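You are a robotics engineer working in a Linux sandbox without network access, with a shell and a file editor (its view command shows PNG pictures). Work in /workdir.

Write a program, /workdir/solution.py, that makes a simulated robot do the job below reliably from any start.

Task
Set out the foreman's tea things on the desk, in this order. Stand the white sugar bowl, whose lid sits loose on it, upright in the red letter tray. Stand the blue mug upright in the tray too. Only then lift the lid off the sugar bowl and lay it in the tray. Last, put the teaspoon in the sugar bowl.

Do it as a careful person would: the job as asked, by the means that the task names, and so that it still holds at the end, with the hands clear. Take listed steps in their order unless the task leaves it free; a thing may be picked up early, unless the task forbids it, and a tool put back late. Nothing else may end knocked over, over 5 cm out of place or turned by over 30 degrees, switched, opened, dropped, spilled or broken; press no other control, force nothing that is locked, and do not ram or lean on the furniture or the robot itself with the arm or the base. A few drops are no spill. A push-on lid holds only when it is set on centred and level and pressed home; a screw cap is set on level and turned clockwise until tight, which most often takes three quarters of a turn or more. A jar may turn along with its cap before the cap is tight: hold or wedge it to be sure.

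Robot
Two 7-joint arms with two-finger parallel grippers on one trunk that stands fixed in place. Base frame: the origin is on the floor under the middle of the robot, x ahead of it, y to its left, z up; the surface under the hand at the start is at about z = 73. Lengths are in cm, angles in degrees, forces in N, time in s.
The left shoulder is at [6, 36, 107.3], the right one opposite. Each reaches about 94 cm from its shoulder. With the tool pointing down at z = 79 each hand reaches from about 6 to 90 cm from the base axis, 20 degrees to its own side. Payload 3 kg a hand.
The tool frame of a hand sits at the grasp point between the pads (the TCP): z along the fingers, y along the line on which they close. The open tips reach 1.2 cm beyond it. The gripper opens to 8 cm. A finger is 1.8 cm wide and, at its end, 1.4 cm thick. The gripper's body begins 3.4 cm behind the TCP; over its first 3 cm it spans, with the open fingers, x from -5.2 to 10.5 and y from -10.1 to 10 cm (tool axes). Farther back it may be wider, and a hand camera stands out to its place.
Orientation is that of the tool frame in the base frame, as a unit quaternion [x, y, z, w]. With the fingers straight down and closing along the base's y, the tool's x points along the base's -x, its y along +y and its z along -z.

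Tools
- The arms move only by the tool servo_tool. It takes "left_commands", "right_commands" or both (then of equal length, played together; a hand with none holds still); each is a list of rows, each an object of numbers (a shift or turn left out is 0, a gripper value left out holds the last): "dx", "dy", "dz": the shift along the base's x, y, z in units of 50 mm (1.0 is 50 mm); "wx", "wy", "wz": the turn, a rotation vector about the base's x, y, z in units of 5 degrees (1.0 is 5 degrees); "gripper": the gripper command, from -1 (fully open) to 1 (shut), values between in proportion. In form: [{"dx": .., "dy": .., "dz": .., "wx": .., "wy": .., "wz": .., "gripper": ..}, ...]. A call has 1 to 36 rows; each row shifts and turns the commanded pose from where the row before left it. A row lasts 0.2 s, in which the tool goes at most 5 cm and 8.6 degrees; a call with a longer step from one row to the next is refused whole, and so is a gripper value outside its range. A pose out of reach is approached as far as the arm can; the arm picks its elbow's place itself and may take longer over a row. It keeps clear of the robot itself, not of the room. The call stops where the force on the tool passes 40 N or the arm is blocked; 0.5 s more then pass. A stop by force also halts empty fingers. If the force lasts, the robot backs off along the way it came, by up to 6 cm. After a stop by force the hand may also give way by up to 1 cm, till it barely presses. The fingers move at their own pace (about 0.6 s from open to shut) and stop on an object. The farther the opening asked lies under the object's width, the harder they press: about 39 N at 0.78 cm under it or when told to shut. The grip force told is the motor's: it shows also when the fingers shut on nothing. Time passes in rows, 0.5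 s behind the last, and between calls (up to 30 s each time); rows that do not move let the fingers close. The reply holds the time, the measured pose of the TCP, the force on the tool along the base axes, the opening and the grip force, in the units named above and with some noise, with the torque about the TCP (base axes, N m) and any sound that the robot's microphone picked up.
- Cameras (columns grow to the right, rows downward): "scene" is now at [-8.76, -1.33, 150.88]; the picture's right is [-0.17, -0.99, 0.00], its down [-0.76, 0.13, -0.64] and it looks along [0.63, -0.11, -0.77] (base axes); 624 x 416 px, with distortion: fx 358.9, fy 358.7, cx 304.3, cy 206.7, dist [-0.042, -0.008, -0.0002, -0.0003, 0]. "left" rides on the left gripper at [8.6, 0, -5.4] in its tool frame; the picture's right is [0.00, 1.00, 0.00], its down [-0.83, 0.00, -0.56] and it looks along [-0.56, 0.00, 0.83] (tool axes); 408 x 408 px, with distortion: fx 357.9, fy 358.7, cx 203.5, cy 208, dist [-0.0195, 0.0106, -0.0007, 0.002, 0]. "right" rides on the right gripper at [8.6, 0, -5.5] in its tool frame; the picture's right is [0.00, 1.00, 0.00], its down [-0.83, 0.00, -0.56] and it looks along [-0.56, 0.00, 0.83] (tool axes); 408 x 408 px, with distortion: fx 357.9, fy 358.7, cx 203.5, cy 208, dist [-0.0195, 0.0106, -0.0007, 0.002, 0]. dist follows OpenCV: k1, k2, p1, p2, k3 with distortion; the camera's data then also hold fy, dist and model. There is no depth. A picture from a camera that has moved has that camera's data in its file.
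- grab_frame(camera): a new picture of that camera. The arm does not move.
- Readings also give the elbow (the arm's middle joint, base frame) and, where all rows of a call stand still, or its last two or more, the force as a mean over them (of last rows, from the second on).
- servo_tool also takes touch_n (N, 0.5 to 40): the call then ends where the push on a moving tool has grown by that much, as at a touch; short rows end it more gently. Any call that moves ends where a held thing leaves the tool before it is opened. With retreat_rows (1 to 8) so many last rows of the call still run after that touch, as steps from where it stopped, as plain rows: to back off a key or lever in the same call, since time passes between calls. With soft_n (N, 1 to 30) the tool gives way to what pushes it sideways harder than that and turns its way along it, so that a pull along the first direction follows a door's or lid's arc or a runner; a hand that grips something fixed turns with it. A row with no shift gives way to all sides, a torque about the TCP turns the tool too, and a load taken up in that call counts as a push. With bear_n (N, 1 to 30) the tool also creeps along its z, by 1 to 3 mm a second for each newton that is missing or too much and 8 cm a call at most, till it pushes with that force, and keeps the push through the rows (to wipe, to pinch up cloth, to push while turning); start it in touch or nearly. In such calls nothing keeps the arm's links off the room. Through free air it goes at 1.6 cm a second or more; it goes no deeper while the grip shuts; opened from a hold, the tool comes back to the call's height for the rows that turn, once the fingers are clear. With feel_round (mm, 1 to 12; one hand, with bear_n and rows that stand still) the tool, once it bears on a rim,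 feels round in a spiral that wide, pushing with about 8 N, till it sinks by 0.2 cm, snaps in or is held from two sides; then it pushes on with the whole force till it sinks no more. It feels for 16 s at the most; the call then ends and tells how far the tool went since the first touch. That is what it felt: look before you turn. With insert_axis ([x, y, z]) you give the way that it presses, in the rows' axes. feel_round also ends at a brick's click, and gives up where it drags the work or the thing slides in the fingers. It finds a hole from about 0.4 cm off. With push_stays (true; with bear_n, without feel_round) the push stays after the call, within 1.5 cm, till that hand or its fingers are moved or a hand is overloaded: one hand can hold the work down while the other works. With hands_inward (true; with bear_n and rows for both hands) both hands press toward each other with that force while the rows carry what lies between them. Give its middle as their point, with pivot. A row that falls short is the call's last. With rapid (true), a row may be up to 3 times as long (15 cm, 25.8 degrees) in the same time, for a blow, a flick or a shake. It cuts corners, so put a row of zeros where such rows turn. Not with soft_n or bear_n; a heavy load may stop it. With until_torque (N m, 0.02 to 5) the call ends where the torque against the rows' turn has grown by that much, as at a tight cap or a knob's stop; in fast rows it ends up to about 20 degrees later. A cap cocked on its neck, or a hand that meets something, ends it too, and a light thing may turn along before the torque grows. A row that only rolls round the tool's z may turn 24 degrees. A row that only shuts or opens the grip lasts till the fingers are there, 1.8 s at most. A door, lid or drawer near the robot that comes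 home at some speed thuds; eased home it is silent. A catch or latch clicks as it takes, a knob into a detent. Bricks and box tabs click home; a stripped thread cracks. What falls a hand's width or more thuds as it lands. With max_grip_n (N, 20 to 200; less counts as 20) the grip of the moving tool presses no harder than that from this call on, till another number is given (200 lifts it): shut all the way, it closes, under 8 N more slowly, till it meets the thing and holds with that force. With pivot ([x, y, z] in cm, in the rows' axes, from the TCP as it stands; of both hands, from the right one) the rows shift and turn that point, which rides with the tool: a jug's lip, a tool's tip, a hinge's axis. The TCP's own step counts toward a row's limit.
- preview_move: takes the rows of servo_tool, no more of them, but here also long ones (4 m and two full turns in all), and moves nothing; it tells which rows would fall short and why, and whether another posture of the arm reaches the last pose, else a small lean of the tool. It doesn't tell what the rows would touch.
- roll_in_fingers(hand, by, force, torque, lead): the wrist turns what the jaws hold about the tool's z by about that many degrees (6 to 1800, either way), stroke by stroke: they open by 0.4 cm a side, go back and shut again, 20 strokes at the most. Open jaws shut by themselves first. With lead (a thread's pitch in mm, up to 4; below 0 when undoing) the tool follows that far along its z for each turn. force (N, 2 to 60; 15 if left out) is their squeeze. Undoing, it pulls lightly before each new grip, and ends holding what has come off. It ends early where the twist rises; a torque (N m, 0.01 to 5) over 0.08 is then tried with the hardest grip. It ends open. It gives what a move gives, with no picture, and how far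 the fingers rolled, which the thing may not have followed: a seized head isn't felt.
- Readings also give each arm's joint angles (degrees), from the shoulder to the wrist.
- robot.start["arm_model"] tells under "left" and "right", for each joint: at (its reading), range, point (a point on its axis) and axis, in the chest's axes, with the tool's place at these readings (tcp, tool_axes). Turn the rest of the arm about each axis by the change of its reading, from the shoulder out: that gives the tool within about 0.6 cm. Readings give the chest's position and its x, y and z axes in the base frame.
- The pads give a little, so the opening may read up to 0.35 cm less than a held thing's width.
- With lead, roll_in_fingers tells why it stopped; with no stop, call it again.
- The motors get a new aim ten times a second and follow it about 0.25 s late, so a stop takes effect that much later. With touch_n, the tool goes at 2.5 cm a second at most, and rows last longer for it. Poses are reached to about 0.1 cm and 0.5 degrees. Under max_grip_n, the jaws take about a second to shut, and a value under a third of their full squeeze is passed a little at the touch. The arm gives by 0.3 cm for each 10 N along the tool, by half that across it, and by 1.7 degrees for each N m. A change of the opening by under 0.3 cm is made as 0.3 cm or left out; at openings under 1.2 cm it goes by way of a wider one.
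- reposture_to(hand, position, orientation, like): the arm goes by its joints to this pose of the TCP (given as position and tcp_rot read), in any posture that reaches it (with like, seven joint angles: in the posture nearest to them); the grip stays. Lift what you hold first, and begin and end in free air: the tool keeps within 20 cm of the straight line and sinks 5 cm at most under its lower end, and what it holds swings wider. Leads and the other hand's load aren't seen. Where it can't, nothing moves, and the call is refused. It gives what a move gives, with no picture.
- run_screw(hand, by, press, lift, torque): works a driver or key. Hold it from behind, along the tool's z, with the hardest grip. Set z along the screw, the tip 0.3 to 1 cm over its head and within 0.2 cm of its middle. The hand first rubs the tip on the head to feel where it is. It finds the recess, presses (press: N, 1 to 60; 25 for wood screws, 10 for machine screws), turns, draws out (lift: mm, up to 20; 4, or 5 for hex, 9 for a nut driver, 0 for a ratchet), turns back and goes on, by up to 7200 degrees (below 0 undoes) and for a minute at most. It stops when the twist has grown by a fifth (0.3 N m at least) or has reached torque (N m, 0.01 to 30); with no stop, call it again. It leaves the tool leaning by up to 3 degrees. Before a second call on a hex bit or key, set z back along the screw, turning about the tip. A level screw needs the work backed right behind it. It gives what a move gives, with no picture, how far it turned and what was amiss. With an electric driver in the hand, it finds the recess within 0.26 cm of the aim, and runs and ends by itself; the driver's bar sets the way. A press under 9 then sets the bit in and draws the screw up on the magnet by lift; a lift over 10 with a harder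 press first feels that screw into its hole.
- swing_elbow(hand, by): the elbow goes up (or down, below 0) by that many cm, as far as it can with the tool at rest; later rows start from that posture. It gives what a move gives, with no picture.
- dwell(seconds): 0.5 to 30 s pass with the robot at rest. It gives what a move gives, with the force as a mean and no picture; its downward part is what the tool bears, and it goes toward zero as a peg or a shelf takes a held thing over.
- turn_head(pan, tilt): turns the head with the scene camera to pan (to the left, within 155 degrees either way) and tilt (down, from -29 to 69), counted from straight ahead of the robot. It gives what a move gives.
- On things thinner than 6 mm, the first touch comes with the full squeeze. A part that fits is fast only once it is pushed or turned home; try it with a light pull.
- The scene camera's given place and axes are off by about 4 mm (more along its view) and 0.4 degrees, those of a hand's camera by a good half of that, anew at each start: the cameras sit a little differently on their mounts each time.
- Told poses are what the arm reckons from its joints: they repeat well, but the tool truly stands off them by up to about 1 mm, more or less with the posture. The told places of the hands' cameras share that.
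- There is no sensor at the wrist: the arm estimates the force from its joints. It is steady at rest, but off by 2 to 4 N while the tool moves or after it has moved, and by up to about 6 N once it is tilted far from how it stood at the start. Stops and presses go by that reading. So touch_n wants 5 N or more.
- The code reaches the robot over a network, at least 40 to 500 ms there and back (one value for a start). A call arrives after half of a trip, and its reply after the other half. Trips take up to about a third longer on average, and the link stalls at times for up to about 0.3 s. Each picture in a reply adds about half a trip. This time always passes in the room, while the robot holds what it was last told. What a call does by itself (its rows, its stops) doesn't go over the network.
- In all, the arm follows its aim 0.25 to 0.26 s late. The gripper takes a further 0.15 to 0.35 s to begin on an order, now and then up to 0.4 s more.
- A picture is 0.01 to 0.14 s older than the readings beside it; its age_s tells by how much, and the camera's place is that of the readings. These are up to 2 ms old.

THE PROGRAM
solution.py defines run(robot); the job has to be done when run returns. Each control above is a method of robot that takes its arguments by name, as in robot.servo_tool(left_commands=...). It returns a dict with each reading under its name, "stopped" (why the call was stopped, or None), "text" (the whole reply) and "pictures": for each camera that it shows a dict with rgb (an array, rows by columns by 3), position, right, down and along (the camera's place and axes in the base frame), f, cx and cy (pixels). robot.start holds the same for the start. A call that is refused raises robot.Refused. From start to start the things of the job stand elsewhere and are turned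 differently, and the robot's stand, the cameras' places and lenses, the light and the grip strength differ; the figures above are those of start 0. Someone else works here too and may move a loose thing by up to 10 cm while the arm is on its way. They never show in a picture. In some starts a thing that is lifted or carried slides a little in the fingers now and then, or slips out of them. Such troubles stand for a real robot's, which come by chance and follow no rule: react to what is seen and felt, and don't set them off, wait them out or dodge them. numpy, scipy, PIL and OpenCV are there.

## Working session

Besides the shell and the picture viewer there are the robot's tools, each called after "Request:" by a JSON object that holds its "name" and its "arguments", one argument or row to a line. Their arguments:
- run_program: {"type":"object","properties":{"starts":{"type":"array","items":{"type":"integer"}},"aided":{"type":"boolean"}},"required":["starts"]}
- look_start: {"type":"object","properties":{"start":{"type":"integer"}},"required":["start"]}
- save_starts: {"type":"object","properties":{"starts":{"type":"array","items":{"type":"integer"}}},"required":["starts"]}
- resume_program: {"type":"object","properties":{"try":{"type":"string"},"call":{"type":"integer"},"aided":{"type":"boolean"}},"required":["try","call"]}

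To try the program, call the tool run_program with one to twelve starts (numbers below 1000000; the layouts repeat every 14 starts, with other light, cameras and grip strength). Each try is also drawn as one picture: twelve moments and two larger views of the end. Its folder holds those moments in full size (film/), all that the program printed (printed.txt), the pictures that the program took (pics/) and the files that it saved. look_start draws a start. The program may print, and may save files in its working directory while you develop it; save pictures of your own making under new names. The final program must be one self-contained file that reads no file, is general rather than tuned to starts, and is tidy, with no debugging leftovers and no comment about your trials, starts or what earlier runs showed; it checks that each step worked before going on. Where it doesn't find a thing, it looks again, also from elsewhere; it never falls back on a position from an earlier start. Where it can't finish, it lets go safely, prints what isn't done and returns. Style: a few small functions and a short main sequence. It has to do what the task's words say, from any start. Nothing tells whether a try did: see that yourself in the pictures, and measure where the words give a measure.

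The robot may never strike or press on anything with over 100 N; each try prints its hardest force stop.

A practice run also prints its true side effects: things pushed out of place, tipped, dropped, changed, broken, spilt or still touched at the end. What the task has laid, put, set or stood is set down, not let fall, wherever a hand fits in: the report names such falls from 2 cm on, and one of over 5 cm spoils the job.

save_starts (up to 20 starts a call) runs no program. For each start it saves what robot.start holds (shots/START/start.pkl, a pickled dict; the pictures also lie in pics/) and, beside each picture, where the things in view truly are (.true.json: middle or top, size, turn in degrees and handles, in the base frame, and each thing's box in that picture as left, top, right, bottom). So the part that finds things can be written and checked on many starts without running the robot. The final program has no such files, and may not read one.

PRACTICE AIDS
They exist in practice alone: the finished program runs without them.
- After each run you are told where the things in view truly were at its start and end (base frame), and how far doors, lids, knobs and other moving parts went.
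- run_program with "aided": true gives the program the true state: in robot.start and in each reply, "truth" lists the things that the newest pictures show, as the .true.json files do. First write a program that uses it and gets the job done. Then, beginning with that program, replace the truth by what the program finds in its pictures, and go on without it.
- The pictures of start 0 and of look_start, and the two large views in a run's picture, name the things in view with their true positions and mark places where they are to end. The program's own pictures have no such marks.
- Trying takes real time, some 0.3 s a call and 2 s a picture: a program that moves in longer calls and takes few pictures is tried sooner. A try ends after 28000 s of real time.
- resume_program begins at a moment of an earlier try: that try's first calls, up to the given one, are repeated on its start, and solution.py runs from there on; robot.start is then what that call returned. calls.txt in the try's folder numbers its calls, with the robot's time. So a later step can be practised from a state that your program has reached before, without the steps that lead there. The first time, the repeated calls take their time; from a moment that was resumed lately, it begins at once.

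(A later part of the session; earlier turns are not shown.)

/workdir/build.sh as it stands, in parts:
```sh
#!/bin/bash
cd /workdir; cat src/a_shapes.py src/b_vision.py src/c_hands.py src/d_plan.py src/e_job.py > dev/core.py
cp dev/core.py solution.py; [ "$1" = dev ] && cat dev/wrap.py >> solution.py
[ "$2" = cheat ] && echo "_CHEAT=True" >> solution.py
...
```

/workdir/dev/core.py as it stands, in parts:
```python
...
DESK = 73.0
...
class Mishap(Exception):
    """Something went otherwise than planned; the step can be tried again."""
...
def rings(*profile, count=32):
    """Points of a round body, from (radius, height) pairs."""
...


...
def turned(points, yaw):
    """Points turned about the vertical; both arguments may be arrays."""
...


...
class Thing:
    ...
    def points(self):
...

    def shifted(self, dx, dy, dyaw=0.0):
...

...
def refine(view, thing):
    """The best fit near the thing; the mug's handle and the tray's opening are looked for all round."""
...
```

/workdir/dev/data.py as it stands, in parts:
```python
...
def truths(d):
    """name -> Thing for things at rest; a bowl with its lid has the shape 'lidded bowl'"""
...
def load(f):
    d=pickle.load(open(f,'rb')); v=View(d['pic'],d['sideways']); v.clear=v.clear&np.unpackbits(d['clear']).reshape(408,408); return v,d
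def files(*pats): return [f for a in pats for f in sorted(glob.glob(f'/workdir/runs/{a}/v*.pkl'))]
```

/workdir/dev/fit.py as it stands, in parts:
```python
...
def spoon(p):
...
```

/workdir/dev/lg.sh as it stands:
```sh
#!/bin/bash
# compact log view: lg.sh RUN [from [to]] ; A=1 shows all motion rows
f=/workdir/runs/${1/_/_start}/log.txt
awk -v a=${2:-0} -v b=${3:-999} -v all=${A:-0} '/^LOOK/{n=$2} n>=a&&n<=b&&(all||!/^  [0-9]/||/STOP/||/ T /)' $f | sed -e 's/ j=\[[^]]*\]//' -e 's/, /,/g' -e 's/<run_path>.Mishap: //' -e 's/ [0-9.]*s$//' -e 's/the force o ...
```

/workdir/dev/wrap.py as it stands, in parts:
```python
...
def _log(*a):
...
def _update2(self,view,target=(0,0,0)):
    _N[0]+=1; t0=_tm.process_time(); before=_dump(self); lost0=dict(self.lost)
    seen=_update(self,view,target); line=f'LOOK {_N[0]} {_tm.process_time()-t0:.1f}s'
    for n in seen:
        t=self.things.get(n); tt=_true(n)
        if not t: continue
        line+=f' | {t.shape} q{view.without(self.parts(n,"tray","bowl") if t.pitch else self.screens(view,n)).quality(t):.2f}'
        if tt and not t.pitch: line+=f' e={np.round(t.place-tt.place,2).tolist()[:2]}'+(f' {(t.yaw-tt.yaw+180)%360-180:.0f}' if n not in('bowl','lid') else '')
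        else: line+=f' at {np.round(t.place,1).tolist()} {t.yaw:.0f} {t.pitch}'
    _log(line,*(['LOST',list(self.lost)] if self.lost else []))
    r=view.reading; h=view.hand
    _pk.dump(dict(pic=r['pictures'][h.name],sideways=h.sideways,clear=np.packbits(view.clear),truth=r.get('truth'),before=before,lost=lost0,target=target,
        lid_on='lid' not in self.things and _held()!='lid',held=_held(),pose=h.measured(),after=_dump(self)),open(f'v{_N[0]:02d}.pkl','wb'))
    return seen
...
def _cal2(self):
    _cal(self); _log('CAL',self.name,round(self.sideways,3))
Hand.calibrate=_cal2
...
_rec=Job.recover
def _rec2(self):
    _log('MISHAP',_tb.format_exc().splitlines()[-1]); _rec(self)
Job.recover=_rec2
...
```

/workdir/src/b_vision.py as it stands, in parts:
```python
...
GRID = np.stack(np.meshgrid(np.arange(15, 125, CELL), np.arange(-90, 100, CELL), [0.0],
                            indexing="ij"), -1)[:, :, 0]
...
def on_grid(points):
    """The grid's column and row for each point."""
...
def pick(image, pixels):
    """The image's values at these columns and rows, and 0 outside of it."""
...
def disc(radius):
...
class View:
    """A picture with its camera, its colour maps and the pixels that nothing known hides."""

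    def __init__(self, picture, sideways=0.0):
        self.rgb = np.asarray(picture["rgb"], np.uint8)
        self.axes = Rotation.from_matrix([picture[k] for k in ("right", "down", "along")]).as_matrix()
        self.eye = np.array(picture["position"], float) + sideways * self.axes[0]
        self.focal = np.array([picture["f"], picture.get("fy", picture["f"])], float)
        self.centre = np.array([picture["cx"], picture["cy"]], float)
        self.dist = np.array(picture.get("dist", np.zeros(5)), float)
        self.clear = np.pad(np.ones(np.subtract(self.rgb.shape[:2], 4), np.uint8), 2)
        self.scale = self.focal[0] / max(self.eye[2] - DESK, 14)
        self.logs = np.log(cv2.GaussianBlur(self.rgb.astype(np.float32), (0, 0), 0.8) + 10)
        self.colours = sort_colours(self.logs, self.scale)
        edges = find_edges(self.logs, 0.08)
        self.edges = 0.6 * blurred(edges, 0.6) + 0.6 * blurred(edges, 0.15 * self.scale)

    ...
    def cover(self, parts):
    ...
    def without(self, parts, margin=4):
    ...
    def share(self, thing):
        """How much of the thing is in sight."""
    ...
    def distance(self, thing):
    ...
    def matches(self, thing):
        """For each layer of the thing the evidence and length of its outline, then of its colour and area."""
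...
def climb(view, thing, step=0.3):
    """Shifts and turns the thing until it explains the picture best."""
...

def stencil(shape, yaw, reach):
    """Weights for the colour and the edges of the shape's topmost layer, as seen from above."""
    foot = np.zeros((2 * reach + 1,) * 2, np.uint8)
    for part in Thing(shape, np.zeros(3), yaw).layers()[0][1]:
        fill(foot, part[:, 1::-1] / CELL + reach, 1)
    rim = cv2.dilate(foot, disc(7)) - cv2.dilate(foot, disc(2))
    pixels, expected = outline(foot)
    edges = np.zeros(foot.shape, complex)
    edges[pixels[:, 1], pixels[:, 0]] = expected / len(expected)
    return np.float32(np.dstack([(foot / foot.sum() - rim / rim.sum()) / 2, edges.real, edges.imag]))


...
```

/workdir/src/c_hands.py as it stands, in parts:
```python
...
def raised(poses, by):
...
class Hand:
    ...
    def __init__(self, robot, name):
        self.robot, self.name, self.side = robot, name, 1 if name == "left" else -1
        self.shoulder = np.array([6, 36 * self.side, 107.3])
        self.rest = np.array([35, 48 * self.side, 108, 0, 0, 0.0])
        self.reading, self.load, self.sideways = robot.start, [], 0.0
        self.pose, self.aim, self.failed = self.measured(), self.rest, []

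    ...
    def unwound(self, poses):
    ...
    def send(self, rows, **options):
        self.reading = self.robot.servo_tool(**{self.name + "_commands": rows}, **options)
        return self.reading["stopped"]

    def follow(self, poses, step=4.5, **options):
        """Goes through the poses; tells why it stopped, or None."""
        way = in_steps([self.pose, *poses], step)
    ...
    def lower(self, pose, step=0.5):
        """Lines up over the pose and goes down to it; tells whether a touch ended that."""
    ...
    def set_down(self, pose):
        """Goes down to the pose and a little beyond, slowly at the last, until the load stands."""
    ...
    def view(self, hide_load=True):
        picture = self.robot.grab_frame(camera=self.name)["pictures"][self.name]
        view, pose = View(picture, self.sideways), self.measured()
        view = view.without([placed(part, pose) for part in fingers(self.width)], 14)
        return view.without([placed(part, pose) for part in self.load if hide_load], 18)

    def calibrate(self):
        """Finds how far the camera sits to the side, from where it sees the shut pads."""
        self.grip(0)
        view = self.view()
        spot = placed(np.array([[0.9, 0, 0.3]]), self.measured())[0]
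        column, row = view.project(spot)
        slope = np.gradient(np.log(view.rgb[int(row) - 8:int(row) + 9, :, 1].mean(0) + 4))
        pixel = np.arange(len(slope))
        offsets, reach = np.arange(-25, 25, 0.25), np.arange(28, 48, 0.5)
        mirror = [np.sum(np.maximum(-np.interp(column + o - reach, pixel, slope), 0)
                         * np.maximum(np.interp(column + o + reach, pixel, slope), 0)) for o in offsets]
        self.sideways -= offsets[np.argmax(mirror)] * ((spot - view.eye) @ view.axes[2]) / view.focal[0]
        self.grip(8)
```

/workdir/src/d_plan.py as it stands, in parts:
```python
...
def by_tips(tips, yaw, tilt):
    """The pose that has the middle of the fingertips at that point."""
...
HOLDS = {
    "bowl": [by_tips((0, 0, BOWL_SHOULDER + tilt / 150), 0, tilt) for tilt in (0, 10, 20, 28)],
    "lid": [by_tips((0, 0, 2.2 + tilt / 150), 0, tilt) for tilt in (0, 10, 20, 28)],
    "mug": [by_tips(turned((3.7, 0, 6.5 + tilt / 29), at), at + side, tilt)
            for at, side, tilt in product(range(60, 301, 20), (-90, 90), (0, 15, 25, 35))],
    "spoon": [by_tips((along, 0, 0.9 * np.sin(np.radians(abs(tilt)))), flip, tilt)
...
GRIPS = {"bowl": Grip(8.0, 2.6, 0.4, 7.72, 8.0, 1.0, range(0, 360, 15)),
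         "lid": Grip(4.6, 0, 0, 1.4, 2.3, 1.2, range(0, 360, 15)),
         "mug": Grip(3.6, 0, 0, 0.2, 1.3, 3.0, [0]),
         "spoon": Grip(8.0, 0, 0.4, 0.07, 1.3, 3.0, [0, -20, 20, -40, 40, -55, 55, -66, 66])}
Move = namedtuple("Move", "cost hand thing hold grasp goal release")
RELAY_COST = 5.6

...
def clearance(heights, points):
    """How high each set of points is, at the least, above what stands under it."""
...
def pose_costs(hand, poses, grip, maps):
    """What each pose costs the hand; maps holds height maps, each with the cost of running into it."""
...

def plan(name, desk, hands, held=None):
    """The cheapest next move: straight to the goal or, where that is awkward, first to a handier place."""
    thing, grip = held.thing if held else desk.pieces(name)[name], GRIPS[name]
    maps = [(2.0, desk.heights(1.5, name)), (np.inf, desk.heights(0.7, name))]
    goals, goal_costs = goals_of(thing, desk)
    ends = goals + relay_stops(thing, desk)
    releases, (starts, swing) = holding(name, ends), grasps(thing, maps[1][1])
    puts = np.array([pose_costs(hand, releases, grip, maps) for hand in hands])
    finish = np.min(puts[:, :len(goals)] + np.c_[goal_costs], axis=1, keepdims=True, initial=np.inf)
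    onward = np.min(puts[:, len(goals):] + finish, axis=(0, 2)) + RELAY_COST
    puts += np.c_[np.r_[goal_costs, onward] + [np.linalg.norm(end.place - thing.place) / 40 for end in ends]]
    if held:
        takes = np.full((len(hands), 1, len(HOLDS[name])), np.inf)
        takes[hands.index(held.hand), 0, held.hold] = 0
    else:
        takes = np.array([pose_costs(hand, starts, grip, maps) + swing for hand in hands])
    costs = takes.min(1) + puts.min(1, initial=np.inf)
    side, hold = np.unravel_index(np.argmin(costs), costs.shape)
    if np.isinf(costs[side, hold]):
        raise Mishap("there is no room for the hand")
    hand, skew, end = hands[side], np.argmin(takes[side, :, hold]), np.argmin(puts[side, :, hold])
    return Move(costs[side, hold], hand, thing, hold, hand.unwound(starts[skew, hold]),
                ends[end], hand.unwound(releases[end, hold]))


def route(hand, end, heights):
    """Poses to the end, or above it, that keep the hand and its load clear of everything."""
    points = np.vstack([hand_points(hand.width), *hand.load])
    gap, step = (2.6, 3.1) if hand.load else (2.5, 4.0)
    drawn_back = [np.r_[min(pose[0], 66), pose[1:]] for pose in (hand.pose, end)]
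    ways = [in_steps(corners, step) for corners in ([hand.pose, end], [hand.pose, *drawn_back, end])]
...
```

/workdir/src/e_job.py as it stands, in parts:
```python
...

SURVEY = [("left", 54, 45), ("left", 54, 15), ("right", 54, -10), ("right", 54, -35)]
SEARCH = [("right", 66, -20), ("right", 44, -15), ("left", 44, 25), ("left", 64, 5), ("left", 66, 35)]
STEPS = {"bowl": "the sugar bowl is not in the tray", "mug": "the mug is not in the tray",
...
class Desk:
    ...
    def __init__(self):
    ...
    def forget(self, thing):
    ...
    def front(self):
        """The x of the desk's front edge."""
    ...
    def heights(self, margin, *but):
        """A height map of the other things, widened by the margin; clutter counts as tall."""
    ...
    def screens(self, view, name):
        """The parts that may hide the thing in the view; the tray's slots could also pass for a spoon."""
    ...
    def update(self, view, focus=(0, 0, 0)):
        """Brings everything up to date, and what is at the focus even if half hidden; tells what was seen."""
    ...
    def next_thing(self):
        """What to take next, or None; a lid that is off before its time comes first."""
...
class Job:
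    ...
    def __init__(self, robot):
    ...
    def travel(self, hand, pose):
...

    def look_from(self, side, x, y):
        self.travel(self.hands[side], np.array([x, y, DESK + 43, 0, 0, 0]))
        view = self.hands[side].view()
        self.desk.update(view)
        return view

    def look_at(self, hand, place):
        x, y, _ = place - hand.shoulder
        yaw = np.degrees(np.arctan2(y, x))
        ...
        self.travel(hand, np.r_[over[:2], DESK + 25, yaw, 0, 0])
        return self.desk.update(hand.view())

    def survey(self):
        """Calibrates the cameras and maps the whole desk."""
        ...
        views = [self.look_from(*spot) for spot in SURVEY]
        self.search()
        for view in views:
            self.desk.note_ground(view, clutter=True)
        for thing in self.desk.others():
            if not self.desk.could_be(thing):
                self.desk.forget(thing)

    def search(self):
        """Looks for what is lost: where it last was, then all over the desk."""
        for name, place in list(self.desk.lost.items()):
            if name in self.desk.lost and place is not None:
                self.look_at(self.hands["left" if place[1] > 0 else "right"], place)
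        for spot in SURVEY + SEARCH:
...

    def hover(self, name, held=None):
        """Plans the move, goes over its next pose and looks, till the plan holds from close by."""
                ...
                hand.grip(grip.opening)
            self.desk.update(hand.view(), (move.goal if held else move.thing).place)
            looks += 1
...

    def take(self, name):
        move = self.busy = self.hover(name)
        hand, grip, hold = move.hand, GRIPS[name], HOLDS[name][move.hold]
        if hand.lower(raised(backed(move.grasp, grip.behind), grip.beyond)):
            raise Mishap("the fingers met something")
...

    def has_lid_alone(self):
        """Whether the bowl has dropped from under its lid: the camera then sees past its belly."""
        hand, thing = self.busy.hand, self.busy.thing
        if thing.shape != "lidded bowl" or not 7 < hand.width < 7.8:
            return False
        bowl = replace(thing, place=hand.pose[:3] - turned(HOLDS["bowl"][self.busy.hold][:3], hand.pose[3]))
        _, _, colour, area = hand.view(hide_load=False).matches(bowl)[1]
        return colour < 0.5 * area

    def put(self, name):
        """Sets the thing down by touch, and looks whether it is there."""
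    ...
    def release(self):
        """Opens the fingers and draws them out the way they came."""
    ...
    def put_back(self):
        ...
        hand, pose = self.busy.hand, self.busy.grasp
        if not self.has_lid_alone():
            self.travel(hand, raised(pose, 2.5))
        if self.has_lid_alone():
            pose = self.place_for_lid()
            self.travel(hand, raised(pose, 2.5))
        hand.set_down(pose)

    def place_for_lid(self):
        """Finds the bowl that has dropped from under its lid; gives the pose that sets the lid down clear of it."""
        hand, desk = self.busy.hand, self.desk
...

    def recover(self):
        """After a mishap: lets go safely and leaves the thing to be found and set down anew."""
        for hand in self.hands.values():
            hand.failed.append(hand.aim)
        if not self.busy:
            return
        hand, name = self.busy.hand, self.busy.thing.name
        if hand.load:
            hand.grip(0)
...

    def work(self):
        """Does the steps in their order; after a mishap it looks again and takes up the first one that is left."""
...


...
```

View /workdir/dev/v.png

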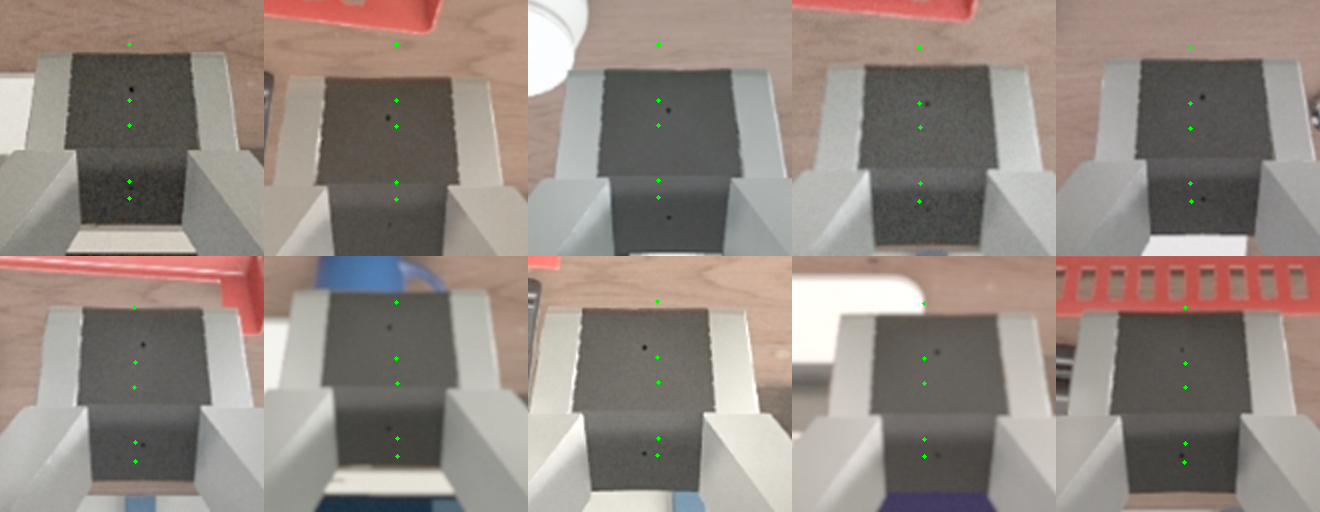

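```bash
cd /workdir && cp -r src dev/src_v10 && python3 - <<'E'
import re
def sub(f,a,b):
    s=open(f).read(); assert s.count(a)==1,(f,a,s.count(a)); open(f,'w').write(s.replace(a,b))
V,H,P,J='src/b_vision.py','src/c_hands.py','src/d_plan.py','src/e_job.py'
# camera offset as a vector, with the error along the view learnt from close looks
sub(V,'def __init__(self, picture, sideways=0.0):','def __init__(self, picture, offset):')
sub(V,'np.array(picture["position"], float) + sideways * self.axes[0]','picture["position"] + offset @ self.axes')
sub(V,'''def stencil(shape''','''def depth_error(view, thing):
    """How much farther along its view the camera is than reckoned, from how large the thing looks."""
    def quality(by):
        moved = copy(view)
        moved.eye = view.eye + by * view.axes[2]
        return moved.quality(climb(moved, thing)) - abs(by) / 20

    return max((-0.6, -0.3, 0.0, 0.3, 0.6), key=quality)


def stencil(shape''')
sub(H,'self.reading, self.load, self.sideways = robot.start, [], 0.0','self.reading, self.load, self.camera_offset = robot.start, [], np.zeros(3)')
sub(H,'View(picture, self.sideways)','View(picture, self.camera_offset)')
sub(H,'self.sideways -= offsets','self.camera_offset[0] -= offsets')
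sub(H,'''        self.reading = self.robot.servo_tool(**{self.name + "_commands": rows}, **options)
''','''        try:
            self.reading = self.robot.servo_tool(**{self.name + "_commands": rows}, **options)
        except self.robot.Refused as refusal:
            return str(refusal)
''')
# pushing the spoon free
sub(P,'[0, -20, 20, -40, 40, -55, 55, -66, 66])}','[0, -20, 20, -35, 35])}')
sub(P,'''def plan(name, desk, hands, held=None):''','''def push_aside(spoon, desk, hands, maps):
    """A move without a hold: the fingers push the spoon sideways, to where there is more room round it."""
    crowded = np.float32(desk.heights(11, "spoon") > DESK) + (GRID[..., 0] < desk.front() + 4)
    moves = []
    for hand, side, flip, tilt, slant in product(hands, (-1, 1), (-90, 90), (0, 20, -20, -35), (-25, 0, 25)):
        tips = spoon.place + turned((0.5, -2.2 * side, 0.9 * np.sin(np.radians(abs(tilt)))), spoon.yaw)
        shift = turned((0, 8 * side, 0), spoon.yaw + slant)
        way = hand.unwound(np.array([by_tips(tips + share * shift, spoon.yaw + flip, tilt) for share in (0, 0.5, 1)]))
        goal = spoon.shifted(*0.85 * shift[:2])
        cost = pose_costs(hand, way, GRIPS["spoon"], maps).mean() + 10 * pick(crowded, on_grid(goal.points())).mean()
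        if clearance(maps[1][1], goal.points()) > 0 and goal.place[0] > desk.front() + 3:
            moves.append(Move(cost + abs(slant) / 50, hand, spoon, None, way[0], goal, way[-1]))
    return min(moves, key=lambda move: move.cost, default=None)


def plan(name, desk, hands, held=None):''')
sub(P,'''    if np.isinf(costs[side, hold]):
        raise Mishap("there is no room for the hand")
    hand, skew, end = hands[side], np.argmin(takes[side, :, hold]), np.argmin(puts[side, :, hold])
    return Move(costs[side, hold], hand, thing, hold, hand.unwound(starts[skew, hold]),
                ends[end], hand.unwound(releases[end, hold]))
''','''    hand, skew, end = hands[side], np.argmin(takes[side, :, hold]), np.argmin(puts[side, :, hold])
    move = Move(costs[side, hold], hand, thing, hold, hand.unwound(starts[skew, hold]),
                ends[end], hand.unwound(releases[end, hold]))
    if name == "spoon" and not held and move.cost > PUSH_COST:
        push = push_aside(thing, desk, hands, maps)
        move = push if push and push.cost + PUSH_COST < move.cost else move
    if np.isinf(move.cost):
        raise Mishap("there is no room for the hand")
    return move
''')
sub(P,'RELAY_COST = 5.6','RELAY_COST, PUSH_COST = 5.6, 12.0')
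sub(J,'''    def look_from(self, side, x, y):
        self.travel(self.hands[side], np.array([x, y, DESK + 43, 0, 0, 0]))
        view = self.hands[side].view()
        self.desk.update(view)
        return view
''','''    def hand_near(self, place):
        return self.hands["left" if place[1] > 0 else "right"]

    def look(self, hand, focus=(0, 0, 0)):
        """Updates the desk from the hand's camera, and that camera's place from a round thing close by."""
        view = hand.view()
        seen = self.desk.update(view, focus)
        for name in sorted(seen & {"bowl", "mug"}):
            thing, clear = self.desk.things[name], view.without(self.desk.screens(view, name))
            if clear.distance(thing) < 30 and clear.share(thing) > 0.85:
                hand.camera_offset[2] += depth_error(clear, thing)
                break
        return seen

    def look_from(self, x, y):
        hand = self.hand_near((x, y))
        self.travel(hand, np.array([x, y, DESK + 43, 0, 0, 0]))
        view = hand.view()
        self.desk.update(view)
        return view
''')
sub(J,'return self.desk.update(hand.view())','return self.look(hand)')
sub(J,'self.desk.update(hand.view(), (move.goal if held else move.thing).place)','self.look(hand, (move.goal if held else move.thing).place)')
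sub(J,'self.look_at(self.hands["left" if place[1] > 0 else "right"], place)','self.look_at(self.hand_near(place), place)')
sub(J,'''SURVEY = [("left", 54, 45), ("left", 54, 15), ("right", 54, -10), ("right", 54, -35)]
SEARCH = [("right", 66, -20), ("right", 44, -15), ("left", 44, 25), ("left", 64, 5), ("left", 66, 35)]''',
'''SURVEY = [(54, 45), (54, 15), (54, -10), (54, -35)]
SEARCH = [(66, -20), (44, -15), (44, 25), (64, 5), (66, 35)]''')
sub(J,'''    def take(self, name):
        move = self.busy = self.hover(name)
        hand, grip, hold = move.hand, GRIPS[name], HOLDS[name][move.hold]
''','''    def push(self):
        """Feels for the desk beside the spoon and pushes the spoon along."""
        move, hand = self.busy, self.busy.hand
        hand.grip(3)
        if hand.lower(raised(move.grasp, 0.5)):
            raise Mishap("the fingers met something")
        hand.lower(raised(move.grasp, -0.4), 0.15)
        start, end = (raised(pose, hand.pose[2] + 0.2 - pose[2]) for pose in (move.grasp, move.release))
        hand.move(start, end, end + (start - end) / 8, step=0.7)
        hand.move(raised(hand.pose, 3))
        self.desk.forget(move.goal)
        self.release()

    def take(self, name):
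        """Closes on the thing and lifts it; the opening tells whether the hold is sound."""
        move = self.busy
        hand, grip, hold = move.hand, GRIPS[name], HOLDS[name][move.hold]
''')
sub(J,'''        """Whether the bowl has dropped from under its lid: the camera then sees past its belly."""
        hand, thing = self.busy.hand, self.busy.thing
        if thing.shape != "lidded bowl" or not 7 < hand.width < 7.8:
            return False
        bowl = replace(thing, place=hand.pose[:3] - turned(HOLDS["bowl"][self.busy.hold][:3], hand.pose[3]))
        _, _, colour, area = hand.view(hide_load=False).matches(bowl)[1]
        return colour < 0.5 * area
''','''        """Whether the bowl has dropped from under its lid: the camera then sees more than its smooth belly."""
        hand = self.busy.hand
        if self.busy.thing.shape != "lidded bowl" or not 7 < hand.width < 7.8:
            return False
        foot = hand.pose[:3] - turned(HOLDS["bowl"][self.busy.hold][:3], hand.pose[3])
        view = hand.view(hide_load=False).without([rings((3.9, 5.3), (3.9, 6.5)) + foot], 18)
        belly = cv2.erode(view.cover([rings((3.6, 1.5), (4.47, 3.2), (4.3, 4.2)) + foot]), disc(18)) & view.clear
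        return cv2.mean(np.abs(view.edges) + (view.colours["red"] > 0), belly)[0] > 0.21
''')
sub(J,'''        if not self.has_lid_alone():
            self.travel(hand, raised(pose, 2.5))
        if self.has_lid_alone():
            pose = self.place_for_lid()
            self.travel(hand, raised(pose, 2.5))
        hand.set_down(pose)
''','''        if not self.has_lid_alone():
            self.travel(hand, raised(pose, 2.5))
            if not self.has_lid_alone() and hand.set_down(pose):
                return
        if self.busy.thing.shape == "lidded bowl":
            pose = self.place_for_lid()
            self.travel(hand, raised(pose, 2.5))
            hand.set_down(pose)
''')
sub(J,'''    def recover(self):
        """After a mishap: lets go safely and leaves the thing to be found and set down anew."""
        for hand in self.hands.values():
            hand.failed.append(hand.aim)
        if not self.busy:
            return
        hand, name = self.busy.hand, self.busy.thing.name
''','''    def recover(self, name):
        """After a mishap: lets go safely and leaves the thing to be found and set down anew."""
        for hand in self.hands.values():
            hand.failed.append(hand.aim)
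        if not self.busy:
            if name in self.desk.things:
                self.desk.forget(self.desk.things[name])
            return
        hand = self.busy.hand
''')
sub(J,'''                self.search()
                name = self.desk.next_thing()
                if not name:
                    return
                self.take(name)
                self.put(name)
                for hand in self.hands.values():
                    hand.failed.clear()
            except Mishap as mishap:
                print(f"{name}: {mishap}")
                self.recover()
''','''                if tries and "tray" in self.desk.things:
                    self.look_from(52, self.desk.things["tray"].place[1])
                self.search()
                name = self.desk.next_thing()
                if not name:
                    return
                self.handle(name)
            except Mishap as mishap:
                print(f"{name}: {mishap}")
                self.recover(name)
''')
sub(J,'''    def work(self):''','''    def handle(self, name):
        """Brings the thing to its goal, or to a place from where that is easier."""
        self.busy = self.hover(name)
        if self.busy.hold is None:
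            self.push()
        else:
            self.take(name)
            self.put(name)
        for hand in self.hands.values():
            hand.failed.clear()

    def work(self):''')
W='dev/wrap.py'
sub(W,'sideways=h.sideways','sideways=h.camera_offset.copy()')
sub(W,"round(self.sideways,3)","np.round(self.camera_offset,3)")
sub(W,'''def _rec2(self):
    _log('MISHAP',_tb.format_exc().splitlines()[-1]); _rec(self)''','''def _rec2(self,name):
    _log('MISHAP',_tb.format_exc().splitlines()[-1]); _rec(self,name)''')
open(W,'a').write('''_de=depth_error
def depth_error(view,thing):
    r=_de(view,thing)
    if r: _log('DEPTH',view.hand.name,thing.name,r,round(view.hand.camera_offset[2]+r,2))
    return r
''')
sub('dev/data.py',"View(d['pic'],d['sideways'])","View(d['pic'],d['sideways'] if np.ndim(d['sideways']) else np.array([d['sideways'],0,0]))")
E
./build.sh dev; cat dev/offp.py
```

```text
1101 dev/core.py
from offl import *
def sim(d,verbose=True,steps=STEPS):
    job=Job(FR()); job.desk=d; tot=[]; d.held=None; d.dropped=set()
    for name in steps:
        for k in range(4):
            t0=time.time()
            try: m=plan(name,d,list(job.hands.values()))
            except Mishap as e:
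                if verbose: print('   FAIL',name,e)
                return None
            sk=(m.grasp[3]-m.thing.yaw-HOLDS[name][m.hold][3]+180)%360-180
            if verbose: print(f'   {name:5s} {m.hand.name[0]} c={m.cost:4.1f} g={np.round(m.grasp[:5]).astype(int).tolist()} r={np.round(m.release[:5]).astype(int).tolist()} {time.time()-t0:.1f}s',f'skew {sk:.0f} s {HOLDS[name][m.hold][0]:.1f}' if name=='spoon' else '')
            d.remove(name); d.note(m.goal); tot.append((name,m.cost))
            if d.is_done(name): break
        else: print('   LOOP',name); return None
    return tot
if __name__=='__main__':
    for s in map(int,sys.argv[1:]):
        d=pickle.load(open(f'/workdir/dev/desk{s}.pkl','rb')); print(s); sim(d)
```

```bash
cd /workdir/dev && sed -i "s/            sk=(m.grasp/            if m.hold is None: print('   PUSH',m.hand.name,round(m.cost,1),np.round(m.grasp),np.round(m.release),np.round(m.goal.place),f'{time.time()-t0:.1f}s'); d.note(m.goal); continue\n            sk=(m.grasp/" offp.py && ls desk*.pkl | tr '\n' ' '; timeout 550 python3 offp.py $(ls desk*.pkl | tr -dc '0-9\n' | sort -n) 2>&1 | grep -v -e '^   bowl' -e '^   lid' -e '^   mug'
```

```text
desk0.pkl desk1.pkl desk10.pkl desk11.pkl desk2.pkl desk3.pkl desk4.pkl desk5.pkl desk6.pkl desk7.pkl desk8.pkl desk9.pkl 0
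   spoon l c=10.2 g=[67, 35, 74, 10, 0] r=[64, 12, 74, -100, 0] 0.4s skew 0 s -2.0
   spoon r c= 4.9 g=[64, 12, 74, 80, 22] r=[76, -36, 82, 90, -34] 0.5s skew 0 s -2.4
1
   spoon l c=10.5 g=[77, 30, 74, -39, 0] r=[64, 15, 74, -100, 0] 0.4s skew 0 s 1.0
   spoon r c= 4.8 g=[64, 12, 74, 80, 22] r=[80, -20, 82, 135, -34] 0.4s skew 0 s -2.4
2
   spoon l c=10.5 g=[60, 46, 74, -103, 0] r=[64, -1, 74, -60, 0] 0.4s skew 0 s 1.0
   spoon r c= 3.7 g=[62, 2, 74, 120, -30] r=[77, -16, 82, 60, 26] 0.4s skew 0 s -2.6
3
   spoon r c= 6.2 g=[63, 16, 74, 88, 22] r=[77, -22, 82, 120, -34] 0.5s skew -20 s -2.4
4
   PUSH left 9.3 [ 60.   6.  74. -74.  20.   0.] [ 61.  14.  74. -74.  20.   0.] [61. 15. 73.] 0.6s
   spoon l c= 4.3 g=[63, 16, 74, 16, -30] r=[61, -16, 82, -90, 26] 0.4s skew 0 s -2.6
5
   spoon l c=10.3 g=[84, 11, 74, -71, 22] r=[68, -9, 82, -150, -34] 0.4s skew 20 s -2.4
6
   spoon l c= 7.3 g=[79, 33, 74, -24, 22] r=[63, -18, 82, -165, -34] 0.4s skew -20 s -2.4
7
   spoon l c= 6.9 g=[73, 38, 74, -50, -30] r=[71, -11, 82, -15, 26] 0.5s skew -20 s -2.6
8
   spoon l c=10.0 g=[73, 25, 74, 7, 0] r=[65, 6, 74, -40, 0] 0.3s skew 0 s 1.0
   spoon r c= 3.9 g=[62, 9, 74, 140, -30] r=[71, -10, 82, 75, 26] 0.4s skew 0 s -2.6
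9
   spoon l c= 7.5 g=[77, 35, 74, 22, 22] r=[63, -12, 82, -150, -34] 0.3s skew 20 s -2.4
10
   spoon r c= 9.6 g=[60, 25, 74, 99, 22] r=[72, -24, 82, 120, -34] 0.4s skew -20 s -2.4
11
   spoon l c= 9.9 g=[58, 27, 74, -96, 0] r=[64, -1, 74, -60, 0] 0.4s skew 0 s 1.0
   spoon r c= 3.9 g=[63, 2, 74, 120, -30] r=[75, -24, 82, 60, 26] 0.4s skew 0 s -2.6
```

Request:
{"name": "run_program", "arguments": {
  "starts": [4,18,14,15,17,19],
  "aided": true
}}

```text
start 4: the program ran to its end; ended at 276 s after 132 calls; force stops 0; side effects: none; picture: runs/018_start4/film.png
truly, at the start (base frame, cm): sugar bowl middle [73.0, 13.0, 76.2], turned 180.0 degrees; card tray top [70.9, -12.6, 73.4], turned 84.0 degrees; mug middle [91.3, 24.2, 77.7], turned 107.0 degrees; sugar bowl lid middle [73.0, 13.0, 80.6], turned 180.0 degrees; teaspoon middle [60.2, 8.0, 73.7], turned -164.0 degrees; letter tray middle [70.9, -12.6, 76.2], turned 84.0 degrees
truly, at the end (base frame, cm): sugar bowl middle [60.7, -11.4, 76.6], turned 103.0 degrees; card tray top [70.9, -12.6, 73.4], turned 84.0 degrees; mug middle [72.6, -6.3, 78.1], turned 34.0 degrees; sugar bowl lid middle [75.4, -19.2, 75.2], turned 105.0 degrees; teaspoon middle [60.4, -13.8, 79.1], turned 94.0 degrees
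truly, parts that move: monitor power button slides from 0 (shut) to 2 (open) mm: -0 at the start, -0 to -0 on the way, -0 at the end; top foremans desk drawer slides from 0 (shut) to 525 (open) mm: 0 at the start, 0 to 0 on the way, 0 at the end; desk phone zero key slides from 0 (shut) to 2 (open) mm: -0 at the start, -0 to -0 on the way, -0 at the end; desk phone nine key slides from 0 (shut) to 2 (open) mm: -0 at the start, -0 to -0 on the way, -0 at the end; middle foremans desk drawer slides from 0 (shut) to 525 (open) mm: 0 at the start, 0 to 0 on the way, 0 at the end

start 18: the program ran to its end; ended at 308 s after 146 calls; force stops 0; side effects: none; picture: runs/018_start18/film.png
truly, at the start (base frame, cm): sugar bowl middle [73.0, 13.0, 76.2], turned 180.0 degrees; card tray top [70.9, -12.6, 73.4], turned 84.0 degrees; mug middle [91.3, 24.2, 77.7], turned 107.0 degrees; sugar bowl lid middle [73.0, 13.0, 80.6], turned -180.0 degrees; teaspoon middle [60.2, 8.0, 73.7], turned -164.0 degrees; letter tray middle [70.9, -12.6, 76.2], turned 84.0 degrees
truly, at the end (base frame, cm): sugar bowl middle [61.9, -11.7, 76.6], turned 95.0 degrees; card tray top [70.9, -12.6, 73.4], turned 84.0 degrees; mug middle [73.4, -6.3, 78.1], turned 23.0 degrees; sugar bowl lid middle [76.4, -19.5, 75.2], turned 104.0 degrees; teaspoon middle [61.7, -14.1, 79.1], turned 99.0 degrees
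truly, parts that move: monitor power button slides from 0 (shut) to 2 (open) mm: -0 at the start, -0 to -0 on the way, -0 at the end; top foremans desk drawer slides from 0 (shut) to 525 (open) mm: 0 at the start, 0 to 0 on the way, 0 at the end; desk phone zero key slides from 0 (shut) to 2 (open) mm: -0 at the start, -0 to -0 on the way, -0 at the end; middle foremans desk drawer slides from 0 (shut) to 525 (open) mm: 0 at the start, 0 to 0 on the way, 0 at the end
spoon: there is no room for the hand

start 14: the program ran to its end; ended at 267 s after 148 calls; force stops 0; side effects: none; picture: runs/018_start14/film.png
truly, at the start (base frame, cm): sugar bowl middle [73.0, 3.0, 76.2], turned 180.0 degrees; card tray top [68.6, -41.1, 73.4], turned 170.0 degrees; mug middle [66.2, 22.2, 77.7], turned 176.0 degrees; sugar bowl lid middle [73.0, 3.0, 80.6], turned -180.0 degrees; teaspoon middle [65.2, 34.4, 73.7], turned -170.0 degrees; letter tray middle [68.6, -41.1, 76.2], turned 170.0 degrees
truly, at the end (base frame, cm): sugar bowl middle [75.8, -33.2, 76.6], turned -178.0 degrees; card tray top [68.6, -41.1, 73.4], turned 170.0 degrees; mug middle [62.1, -48.4, 78.1], turned 98.0 degrees; sugar bowl lid middle [64.8, -30.6, 75.2], turned 157.0 degrees; teaspoon middle [75.9, -35.6, 79.0], turned 89.0 degrees
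truly, parts that move: monitor power button slides from 0 (shut) to 2 (open) mm: -0 at the start, -0 to -0 on the way, -0 at the end; top foremans desk drawer slides from 0 (shut) to 525 (open) mm: 0 at the start, 0 to 0 on the way, 0 at the end; middle foremans desk drawer slides from 0 (shut) to 525 (open) mm: 0 at the start, 0 to 0 on the way, 0 at the end; desk phone zero key slides from 0 (shut) to 2 (open) mm: -0 at the start, -0 to -0 on the way, -0 at the end; desk phone nine key slides from 0 (shut) to 2 (open) mm: -0 at the start, -0 to -0 on the way, -0 at the end

start 15: the program ran to its end; ended at 320 s after 152 calls; force stops 0; side effects: none; picture: runs/018_start15/film.png
truly, at the start (base frame, cm): sugar bowl middle [73.0, 13.0, 76.2], turned 180.0 degrees; card tray top [73.1, -27.0, 73.4], turned 10.0 degrees; mug middle [76.1, 48.8, 77.7], turned -43.0 degrees; sugar bowl lid middle [73.0, 13.0, 80.6], turned 180.0 degrees; teaspoon middle [78.3, 30.0, 73.7], turned 140.0 degrees; letter tray middle [73.1, -27.0, 76.2], turned 10.0 degrees
truly, at the end (base frame, cm): sugar bowl middle [77.4, -17.3, 76.6], turned -159.0 degrees; card tray top [73.1, -27.0, 73.4], turned 10.0 degrees; mug middle [66.0, -20.6, 78.1], turned -102.0 degrees; sugar bowl lid middle [72.1, -37.9, 75.2], turned -180.0 degrees; teaspoon middle [78.9, -19.4, 79.1], turned 141.0 degrees
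truly, parts that move: monitor power button slides from 0 (shut) to 2 (open) mm: -0 at the start, -0 to -0 on the way, -0 at the end; top foremans desk drawer slides from 0 (shut) to 525 (open) mm: 0 at the start, 0 to 0 on the way, 0 at the end; middle foremans desk drawer slides from 0 (shut) to 525 (open) mm: 0 at the start, 0 to 0 on the way, 0 at the end; desk phone zero key slides from 0 (shut) to 2 (open) mm: -0 at the start, -0 to -0 on the way, -0 at the end; desk phone nine key slides from 0 (shut) to 2 (open) mm: -0 at the start, -0 to -0 on the way, -0 at the end
spoon: stopped in row 6 (left hand): the held thing left the tool; the commanded pose is now the measured one

start 17: the program ran to its end; ended at 202 s after 103 calls; force stops 0; side effects: none; picture: runs/018_start17/film.png
truly, at the start (base frame, cm): sugar bowl middle [73.0, 3.0, 76.2], turned 180.0 degrees; card tray top [71.2, -28.7, 73.4], turned 10.0 degrees; mug middle [61.0, 37.8, 77.7], turned 51.0 degrees; sugar bowl lid middle [73.0, 3.0, 80.6], turned 180.0 degrees; teaspoon middle [62.1, 19.0, 73.7], turned 108.0 degrees; letter tray middle [71.2, -28.7, 76.2], turned 10.0 degrees
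truly, at the end (base frame, cm): sugar bowl middle [75.0, -18.6, 76.6], turned -165.0 degrees; card tray top [71.2, -28.7, 73.4], turned 10.0 degrees; mug middle [63.9, -21.8, 78.1], turned -97.0 degrees; sugar bowl lid middle [75.3, -34.4, 75.2], turned 175.0 degrees; teaspoon middle [75.6, -21.2, 79.1], turned 120.0 degrees
truly, parts that move: monitor power button slides from 0 (shut) to 2 (open) mm: -0 at the start, -0 to -0 on the way, -0 at the end; top foremans desk drawer slides from 0 (shut) to 525 (open) mm: 0 at the start, 0 to 0 on the way, 0 at the end; desk phone zero key slides from 0 (shut) to 2 (open) mm: -0 at the start, -0 to -0 on the way, -0 at the end; middle foremans desk drawer slides from 0 (shut) to 525 (open) mm: 0 at the start, 0 to 0 on the way, 0 at the end; desk phone nine key slides from 0 (shut) to 2 (open) mm: -0 at the start, -0 to -0 on the way, -0 at the end

start 19: the program ran to its end; ended at 265 s after 127 calls; force stops 0; side effects: none; picture: runs/018_start19/film.png
truly, at the start (base frame, cm): sugar bowl middle [73.0, 3.0, 76.2], turned 180.0 degrees; card tray top [73.7, -16.9, 73.4], turned 87.0 degrees; mug middle [59.6, 11.6, 77.7], turned 85.0 degrees; sugar bowl lid middle [73.0, 3.0, 80.6], turned 180.0 degrees; teaspoon middle [84.6, 9.0, 73.7], turned -91.0 degrees; letter tray middle [73.7, -16.9, 76.2], turned 87.0 degrees
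truly, at the end (base frame, cm): sugar bowl middle [65.1, -16.9, 76.6], turned -150.0 degrees; card tray top [73.7, -16.9, 73.4], turned 87.0 degrees; mug middle [83.9, -21.4, 78.1], turned 76.0 degrees; sugar bowl lid middle [76.2, -14.0, 75.2], turned 129.0 degrees; teaspoon middle [67.9, -16.5, 79.2], turned 166.0 degrees
truly, parts that move: monitor power button slides from 0 (shut) to 2 (open) mm: -0 at the start, -0 to -0 on the way, -0 at the end; top foremans desk drawer slides from 0 (shut) to 525 (open) mm: 0 at the start, 0 to 0 on the way, 0 at the end
bowl: the bowl is not to be seen
bowl: the bowl is not to be seen
```

```bash
cd /workdir; dev/lg.sh 018_18 20 34 | grep -v HELD; echo; dev/lg.sh 018_19 4 13| grep -v HELD; grep -h DEPTH runs/018_*/log.txt | tr '\n' ';'
```

```text
LOOK 20
PLAN lid right c=1.4 h=0 g=[62.0,-11.8,82.6,75.0,0.0] r=[76.5,-19.3,76.8,100.0,0.0] goal=[76.5,-19.3,73.4],100
LOOK 21 0.5s | lidded bowl q0.64 e=[0.15,0.24] | mug q0.47 e=[0.16,0.1] -1
PLAN lid right c=-0.8 h=0 g=[61.9,-11.5,82.6,75.0,0.0] r=[76.5,-19.3,76.8,80.0,0.0] goal=[76.5,-19.3,73.4],80
LOOK 22 0.2s | lidded bowl q0.49 e=[0.15,0.16]
PLAN lid right c=-1.1 h=0 g=[61.9,-11.5,82.6,75.0,0.0] r=[76.5,-19.3,76.8,80.0,0.0] goal=[76.5,-19.3,73.4],80
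  162.7 r n=8 T [62.04,-11.61,82.67,75.05,0.18,-0.14] F=[0.4,-0.7,0.1] w=4.56  
PLAN lid right c=1.3 h=0 g=[61.9,-11.5,82.6,0.0,0.0] r=[76.5,-19.3,76.8,80.0,0.0] goal=[76.5,-19.3,73.4],80
LOOK 23
PLAN lid right c=-1.2 h=0 g=[61.9,-11.5,82.6,0.0,0.0] r=[76.5,-19.3,76.8,80.0,0.0] goal=[76.5,-19.3,73.4],80
  174.2 r n=13 T [76.54,-19.4,78.46,80.18,0.26,-0.22] F=[1.6,-1.8,-0.8] w=1.9  
  177.1 r n=12 T [76.56,-19.4,76.86,80.18,0.19,-0.31] F=[-0.2,-1.6,0.9] w=1.9 STOP touch
RELEASE lid
LOOK 24 0.7s | lid q0.54 e=[0.22,0.12] | mug q0.51 e=[0.32,-0.08] 2
LOOK 25
PLAN spoon left c=10.1 h=None g=[60.5,6.1,74.4,-73.0,20.0] r=[61.6,14.0,74.4,-73.0,20.0] goal=[61.4,14.7,73.0],197
LOOK 26 2.2s | spoon q0.24 e=[0.22,-0.12] 1 | bowl q0.46 e=[0.05,-0.07]
PLAN spoon left c=9.5 h=None g=[60.5,6.0,74.4,-73.0,20.0] r=[61.6,13.9,74.4,-73.0,20.0] goal=[61.4,14.6,73.0],197
LOOK 27 2.1s | spoon q0.23 e=[0.07,-0.22] 1 | bowl q0.44 e=[0.05,0.09]
MISHAP there is no room for the hand
LOOK 28 1.9s | spoon q0.13 e=[0.08,-0.11] 1
PLAN spoon right c=10.6 h=None g=[60.3,6.0,74.4,107.2,-20.0] r=[61.4,14.0,74.4,107.2,-20.0] goal=[61.2,14.6,73.0],197
LOOK 29 1.2s | spoon q0.26 e=[0.19,0.09] 0
PLAN spoon right c=9.8 h=None g=[60.4,6.2,74.4,106.4,-20.0] r=[61.6,14.1,74.4,106.4,-20.0] goal=[61.4,14.8,73.0],196
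LOOK 30 1.2s | spoon q0.32 e=[0.14,-0.0] 0
PLAN spoon right c=9.9 h=None g=[60.4,6.1,74.4,106.1,-20.0] r=[61.6,14.0,74.4,106.1,-20.0] goal=[61.4,14.7,73.0],196
  231.7 r n=16 T [60.39,6.28,74.95,105.79,-20.14,0.08] F=[1.4,-1.1,1.4] w=3.0  
  233.7 r n=6 T [60.37,6.27,74.46,105.95,-20.13,0.11] F=[2.0,-0.5,0.5] w=3.0 STOP touch
MOVED spoon [60.2,8.1,73.7] -165.0 -> [59.1,14.1,73.7] -160.0 tilt 20
RELEASE spoon
LOOK 31 2.1s LOST ['spoon']
LOOK 32 1.3s | spoon q0.23 e=[0.23,0.13] -0
PLAN spoon left c=4.3 h=6 g=[61.8,15.1,74.5,19.7,-30.0] r=[61.9,-15.5,82.5,-90.0,26.0] goal=[61.9,-15.3,79.5],90
LOOK 33 1.0s | spoon q0.21 e=[0.6,0.28] -2
PLAN spoon left c=2.5 h=6 g=[62.2,15.2,74.5,18.0,-30.0] r=[61.9,-15.5,82.5,-90.0,26.0] goal=[61.9,-15.3,79.5],90
LOOK 34 0.9s | spoon q0.16 e=[0.15,0.16] -2
PLAN spoon left c=2.4 h=6 g=[61.7,15.1,74.5,18.3,-30.0] r=[61.9,-15.5,82.5,-90.0,26.0] goal=[61.9,-15.3,79.5],90
  268.6 l n=7 T [61.62,15.24,74.64,18.07,-29.67,-0.58] F=[0.8,0.1,-1.2] w=7.98  
  270.2 l n=6 T [61.63,15.23,74.55,18.23,-29.76,-0.4] F=[-0.1,-0.8,0.2] w=7.98 STOP touch
PLAN spoon left c=2.0 h=6 g=[61.7,15.1,74.5,18.3,-30.0] r=[61.9,-15.5,82.5,-90.0,26.0] goal=[61.9,-15.3,79.5],90

LOOK 4
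PLAN bowl right c=2.5 h=2 g=[72.7,2.9,79.4,75.0,20.0] r=[65.1,-11.7,79.8,120.0,20.0] goal=[64.9,-11.3,73.4],120
LOOK 5 1.8s | spoon q0.32 e=[0.24,-0.55] -2 LOST ['bowl']
MISHAP the bowl is not to be seen
LOOK 6 0.3s | lidded bowl q0.60 e=[0.66,0.5]
PLAN bowl right c=3.5 h=2 g=[73.2,3.5,79.4,90.0,20.0] r=[65.1,-11.7,79.8,120.0,20.0] goal=[64.9,-11.3,73.4],120
LOOK 7 2.2s | spoon q0.34 e=[0.58,0.31] -0 LOST ['bowl']
MISHAP the bowl is not to be seen
LOOK 8 0.4s | lidded bowl q0.62 e=[0.7,0.41]
PLAN bowl left c=3.3 h=2 g=[73.3,3.4,79.4,-60.0,20.0] r=[64.3,-16.6,79.8,-20.0,20.0] goal=[64.7,-16.7,73.4],340
LOOK 9 0.3s | lidded bowl q0.50 e=[0.09,-0.24]
DEPTH left bowl 0.3 0.3
PLAN bowl left c=1.8 h=2 g=[72.7,2.8,79.4,-60.0,20.0] r=[64.3,-16.6,79.8,-20.0,20.0] goal=[64.7,-16.7,73.4],340
LOOK 10 0.3s | lidded bowl q0.47 e=[0.09,-0.2]
PLAN bowl left c=0.8 h=2 g=[72.7,2.8,79.4,-60.0,20.0] r=[64.3,-16.6,79.8,-20.0,20.0] goal=[64.7,-16.7,73.4],340
  68.8 l n=13 T [71.32,4.99,79.9,-59.93,20.13,-0.09] F=[-1.0,0.2,0.6] w=7.99  
MOVED bowl [73.0,3.0,76.2] 180.0 -> [73.0,2.2,76.2] 168.0 tilt 0
MOVED lid [73.0,3.0,80.6] 180.0 -> [73.0,2.2,80.6] 167.0 tilt 0
  72.3 l n=6 T [72.64,2.85,79.13,-59.95,20.07,0.01] F=[-0.1,1.6,1.2] w=7.99  
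PLAN bowl left c=2.5 h=2 g=[72.7,2.8,79.4,0.0,20.0] r=[64.3,-16.6,79.8,-20.0,20.0] goal=[64.7,-16.7,73.4],340
LOOK 11
PLAN bowl left c=-0.0 h=2 g=[72.7,2.8,79.4,0.0,20.0] r=[64.3,-16.6,79.8,-20.0,20.0] goal=[64.7,-16.7,73.4],340
LIDALONE False 7.73
  82.4 l n=4 T [64.19,-16.58,81.46,-19.86,20.13,-0.1] F=[-0.1,0.1,-1.8] w=7.73  
  85.4 l n=12 T [64.22,-16.6,79.89,-20.17,20.32,0.22] F=[-0.5,-0.3,-1.2] w=7.73 STOP touch
RELEASE bowl
LOOK 12 0.2s | lidded bowl q0.63 e=[0.07,-0.06]
LOOK 13
PLAN mug right c=2.2 h=9 g=[55.9,10.2,81.2,78.0,15.0] r=[80.6,-20.8,81.6,50.0,15.0] goal=[83.6,-22.9,73.4],60
DEPTH right bowl 0.6 0.6;DEPTH left mug -0.3 -0.3;DEPTH right mug -0.3 0.3;DEPTH right bowl 0.3 0.6;DEPTH right bowl 0.6 0.6;DEPTH right bowl 0.3 0.3;DEPTH left mug 0.6 0.6;DEPTH left bowl -0.3 -0.3;DEPTH left mug 0.3 0.0;DEPTH left bowl 0.3 0.3;DEPTH right mug 0.6 0.6;DEPTH right mug 0.6 1.2;DEPTH right bowl 0.3 0.3;
```

```bash
cd /workdir/dev; python3 vv.py - 018_19:5,6,7,9 018_18:26,27,28,31; cat > t1.py <<'E'
from data import *
for n in (5,6,7,9):
    v,d=load(f'/workdir/runs/018_start19/v{n:02d}.pkl'); T=truths(d)
    for a in (0,.3,.6,.9,1.2,1.5):
        v2=copy(v); v2.eye=v.eye+a*v.axes[2]; t=refine(v2,T['bowl']); print(n,a,round(v2.quality(t),2),np.round(t.place-T['bowl'].place,2)[:2],np.round(v2.matches(t)[:,[0,2]]/v2.matches(t)[:,[1,3]],2).tolist(), round(v.distance(t)))
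E
python3 t1.py
```

```text
5 0 -0.08 [-0.08  0.69] [[0.53, 0.99], [0.45, 0.11]] 25
5 0.3 -0.03 [0.04 0.62] [[0.58, 0.99], [0.52, 0.07]] 25
5 0.6 0.03 [0.04 0.66] [[0.64, 0.99], [0.58, 0.07]] 25
5 0.9 0.13 [0.21 0.7 ] [[0.82, 0.99], [0.59, 0.07]] 25
5 1.2 0.23 [0.21 0.7 ] [[0.89, 0.99], [0.74, 0.06]] 25
5 1.5 0.25 [0.29 0.82] [[0.88, 0.99], [0.79, 0.06]] 25
6 0 0.6 [0.69 0.45] [[0.99, 1.0], [1.08, 0.71]] 61
6 0.3 0.61 [0.69 0.37] [[1.0, 1.0], [1.09, 0.71]] 61
6 0.6 0.6 [0.74 0.29] [[0.97, 1.0], [1.09, 0.72]] 61
6 0.9 0.61 [0.69 0.16] [[1.01, 1.0], [1.09, 0.69]] 61
6 1.2 0.6 [0.69 0.08] [[1.0, 1.0], [1.07, 0.7]] 60
6 1.5 0.6 [ 0.74 -0.12] [[1.01, 1.0], [1.07, 0.67]] 60
7 0 -0.14 [0.35 0.53] [[0.44, 0.99], [0.48, 0.03]] 24
7 0.3 -0.09 [0.28 0.65] [[0.52, 1.0], [0.47, 0.06]] 24
7 0.6 -0.04 [-0.12  0.73] [[0.63, 1.0], [0.42, 0.09]] 24
7 0.9 0.08 [0.12 0.7 ] [[0.71, 1.0], [0.61, 0.06]] 24
7 1.2 0.18 [0.04 0.74] [[0.85, 1.0], [0.66, 0.07]] 24
7 1.5 0.21 [0.04 0.82] [[0.87, 1.0], [0.7, 0.08]] 24
9 0 0.49 [ 0.08 -0.24] [[0.78, 1.0], [0.93, 1.0]] 24
9 0.3 0.55 [ 0.08 -0.24] [[0.84, 1.0], [0.98, 0.99]] 24
9 0.6 0.56 [ 0.16 -0.31] [[0.85, 0.97], [0.99, 0.99]] 24
9 0.9 0.53 [ 0.16 -0.35] [[0.83, 0.93], [0.98, 0.96]] 24
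9 1.2 0.43 [ 0.2  -0.39] [[0.73, 0.89], [0.89, 0.93]] 24
9 1.5 0.26 [ 0.29 -0.53] [[0.49, 0.83], [0.85, 0.93]] 25
```

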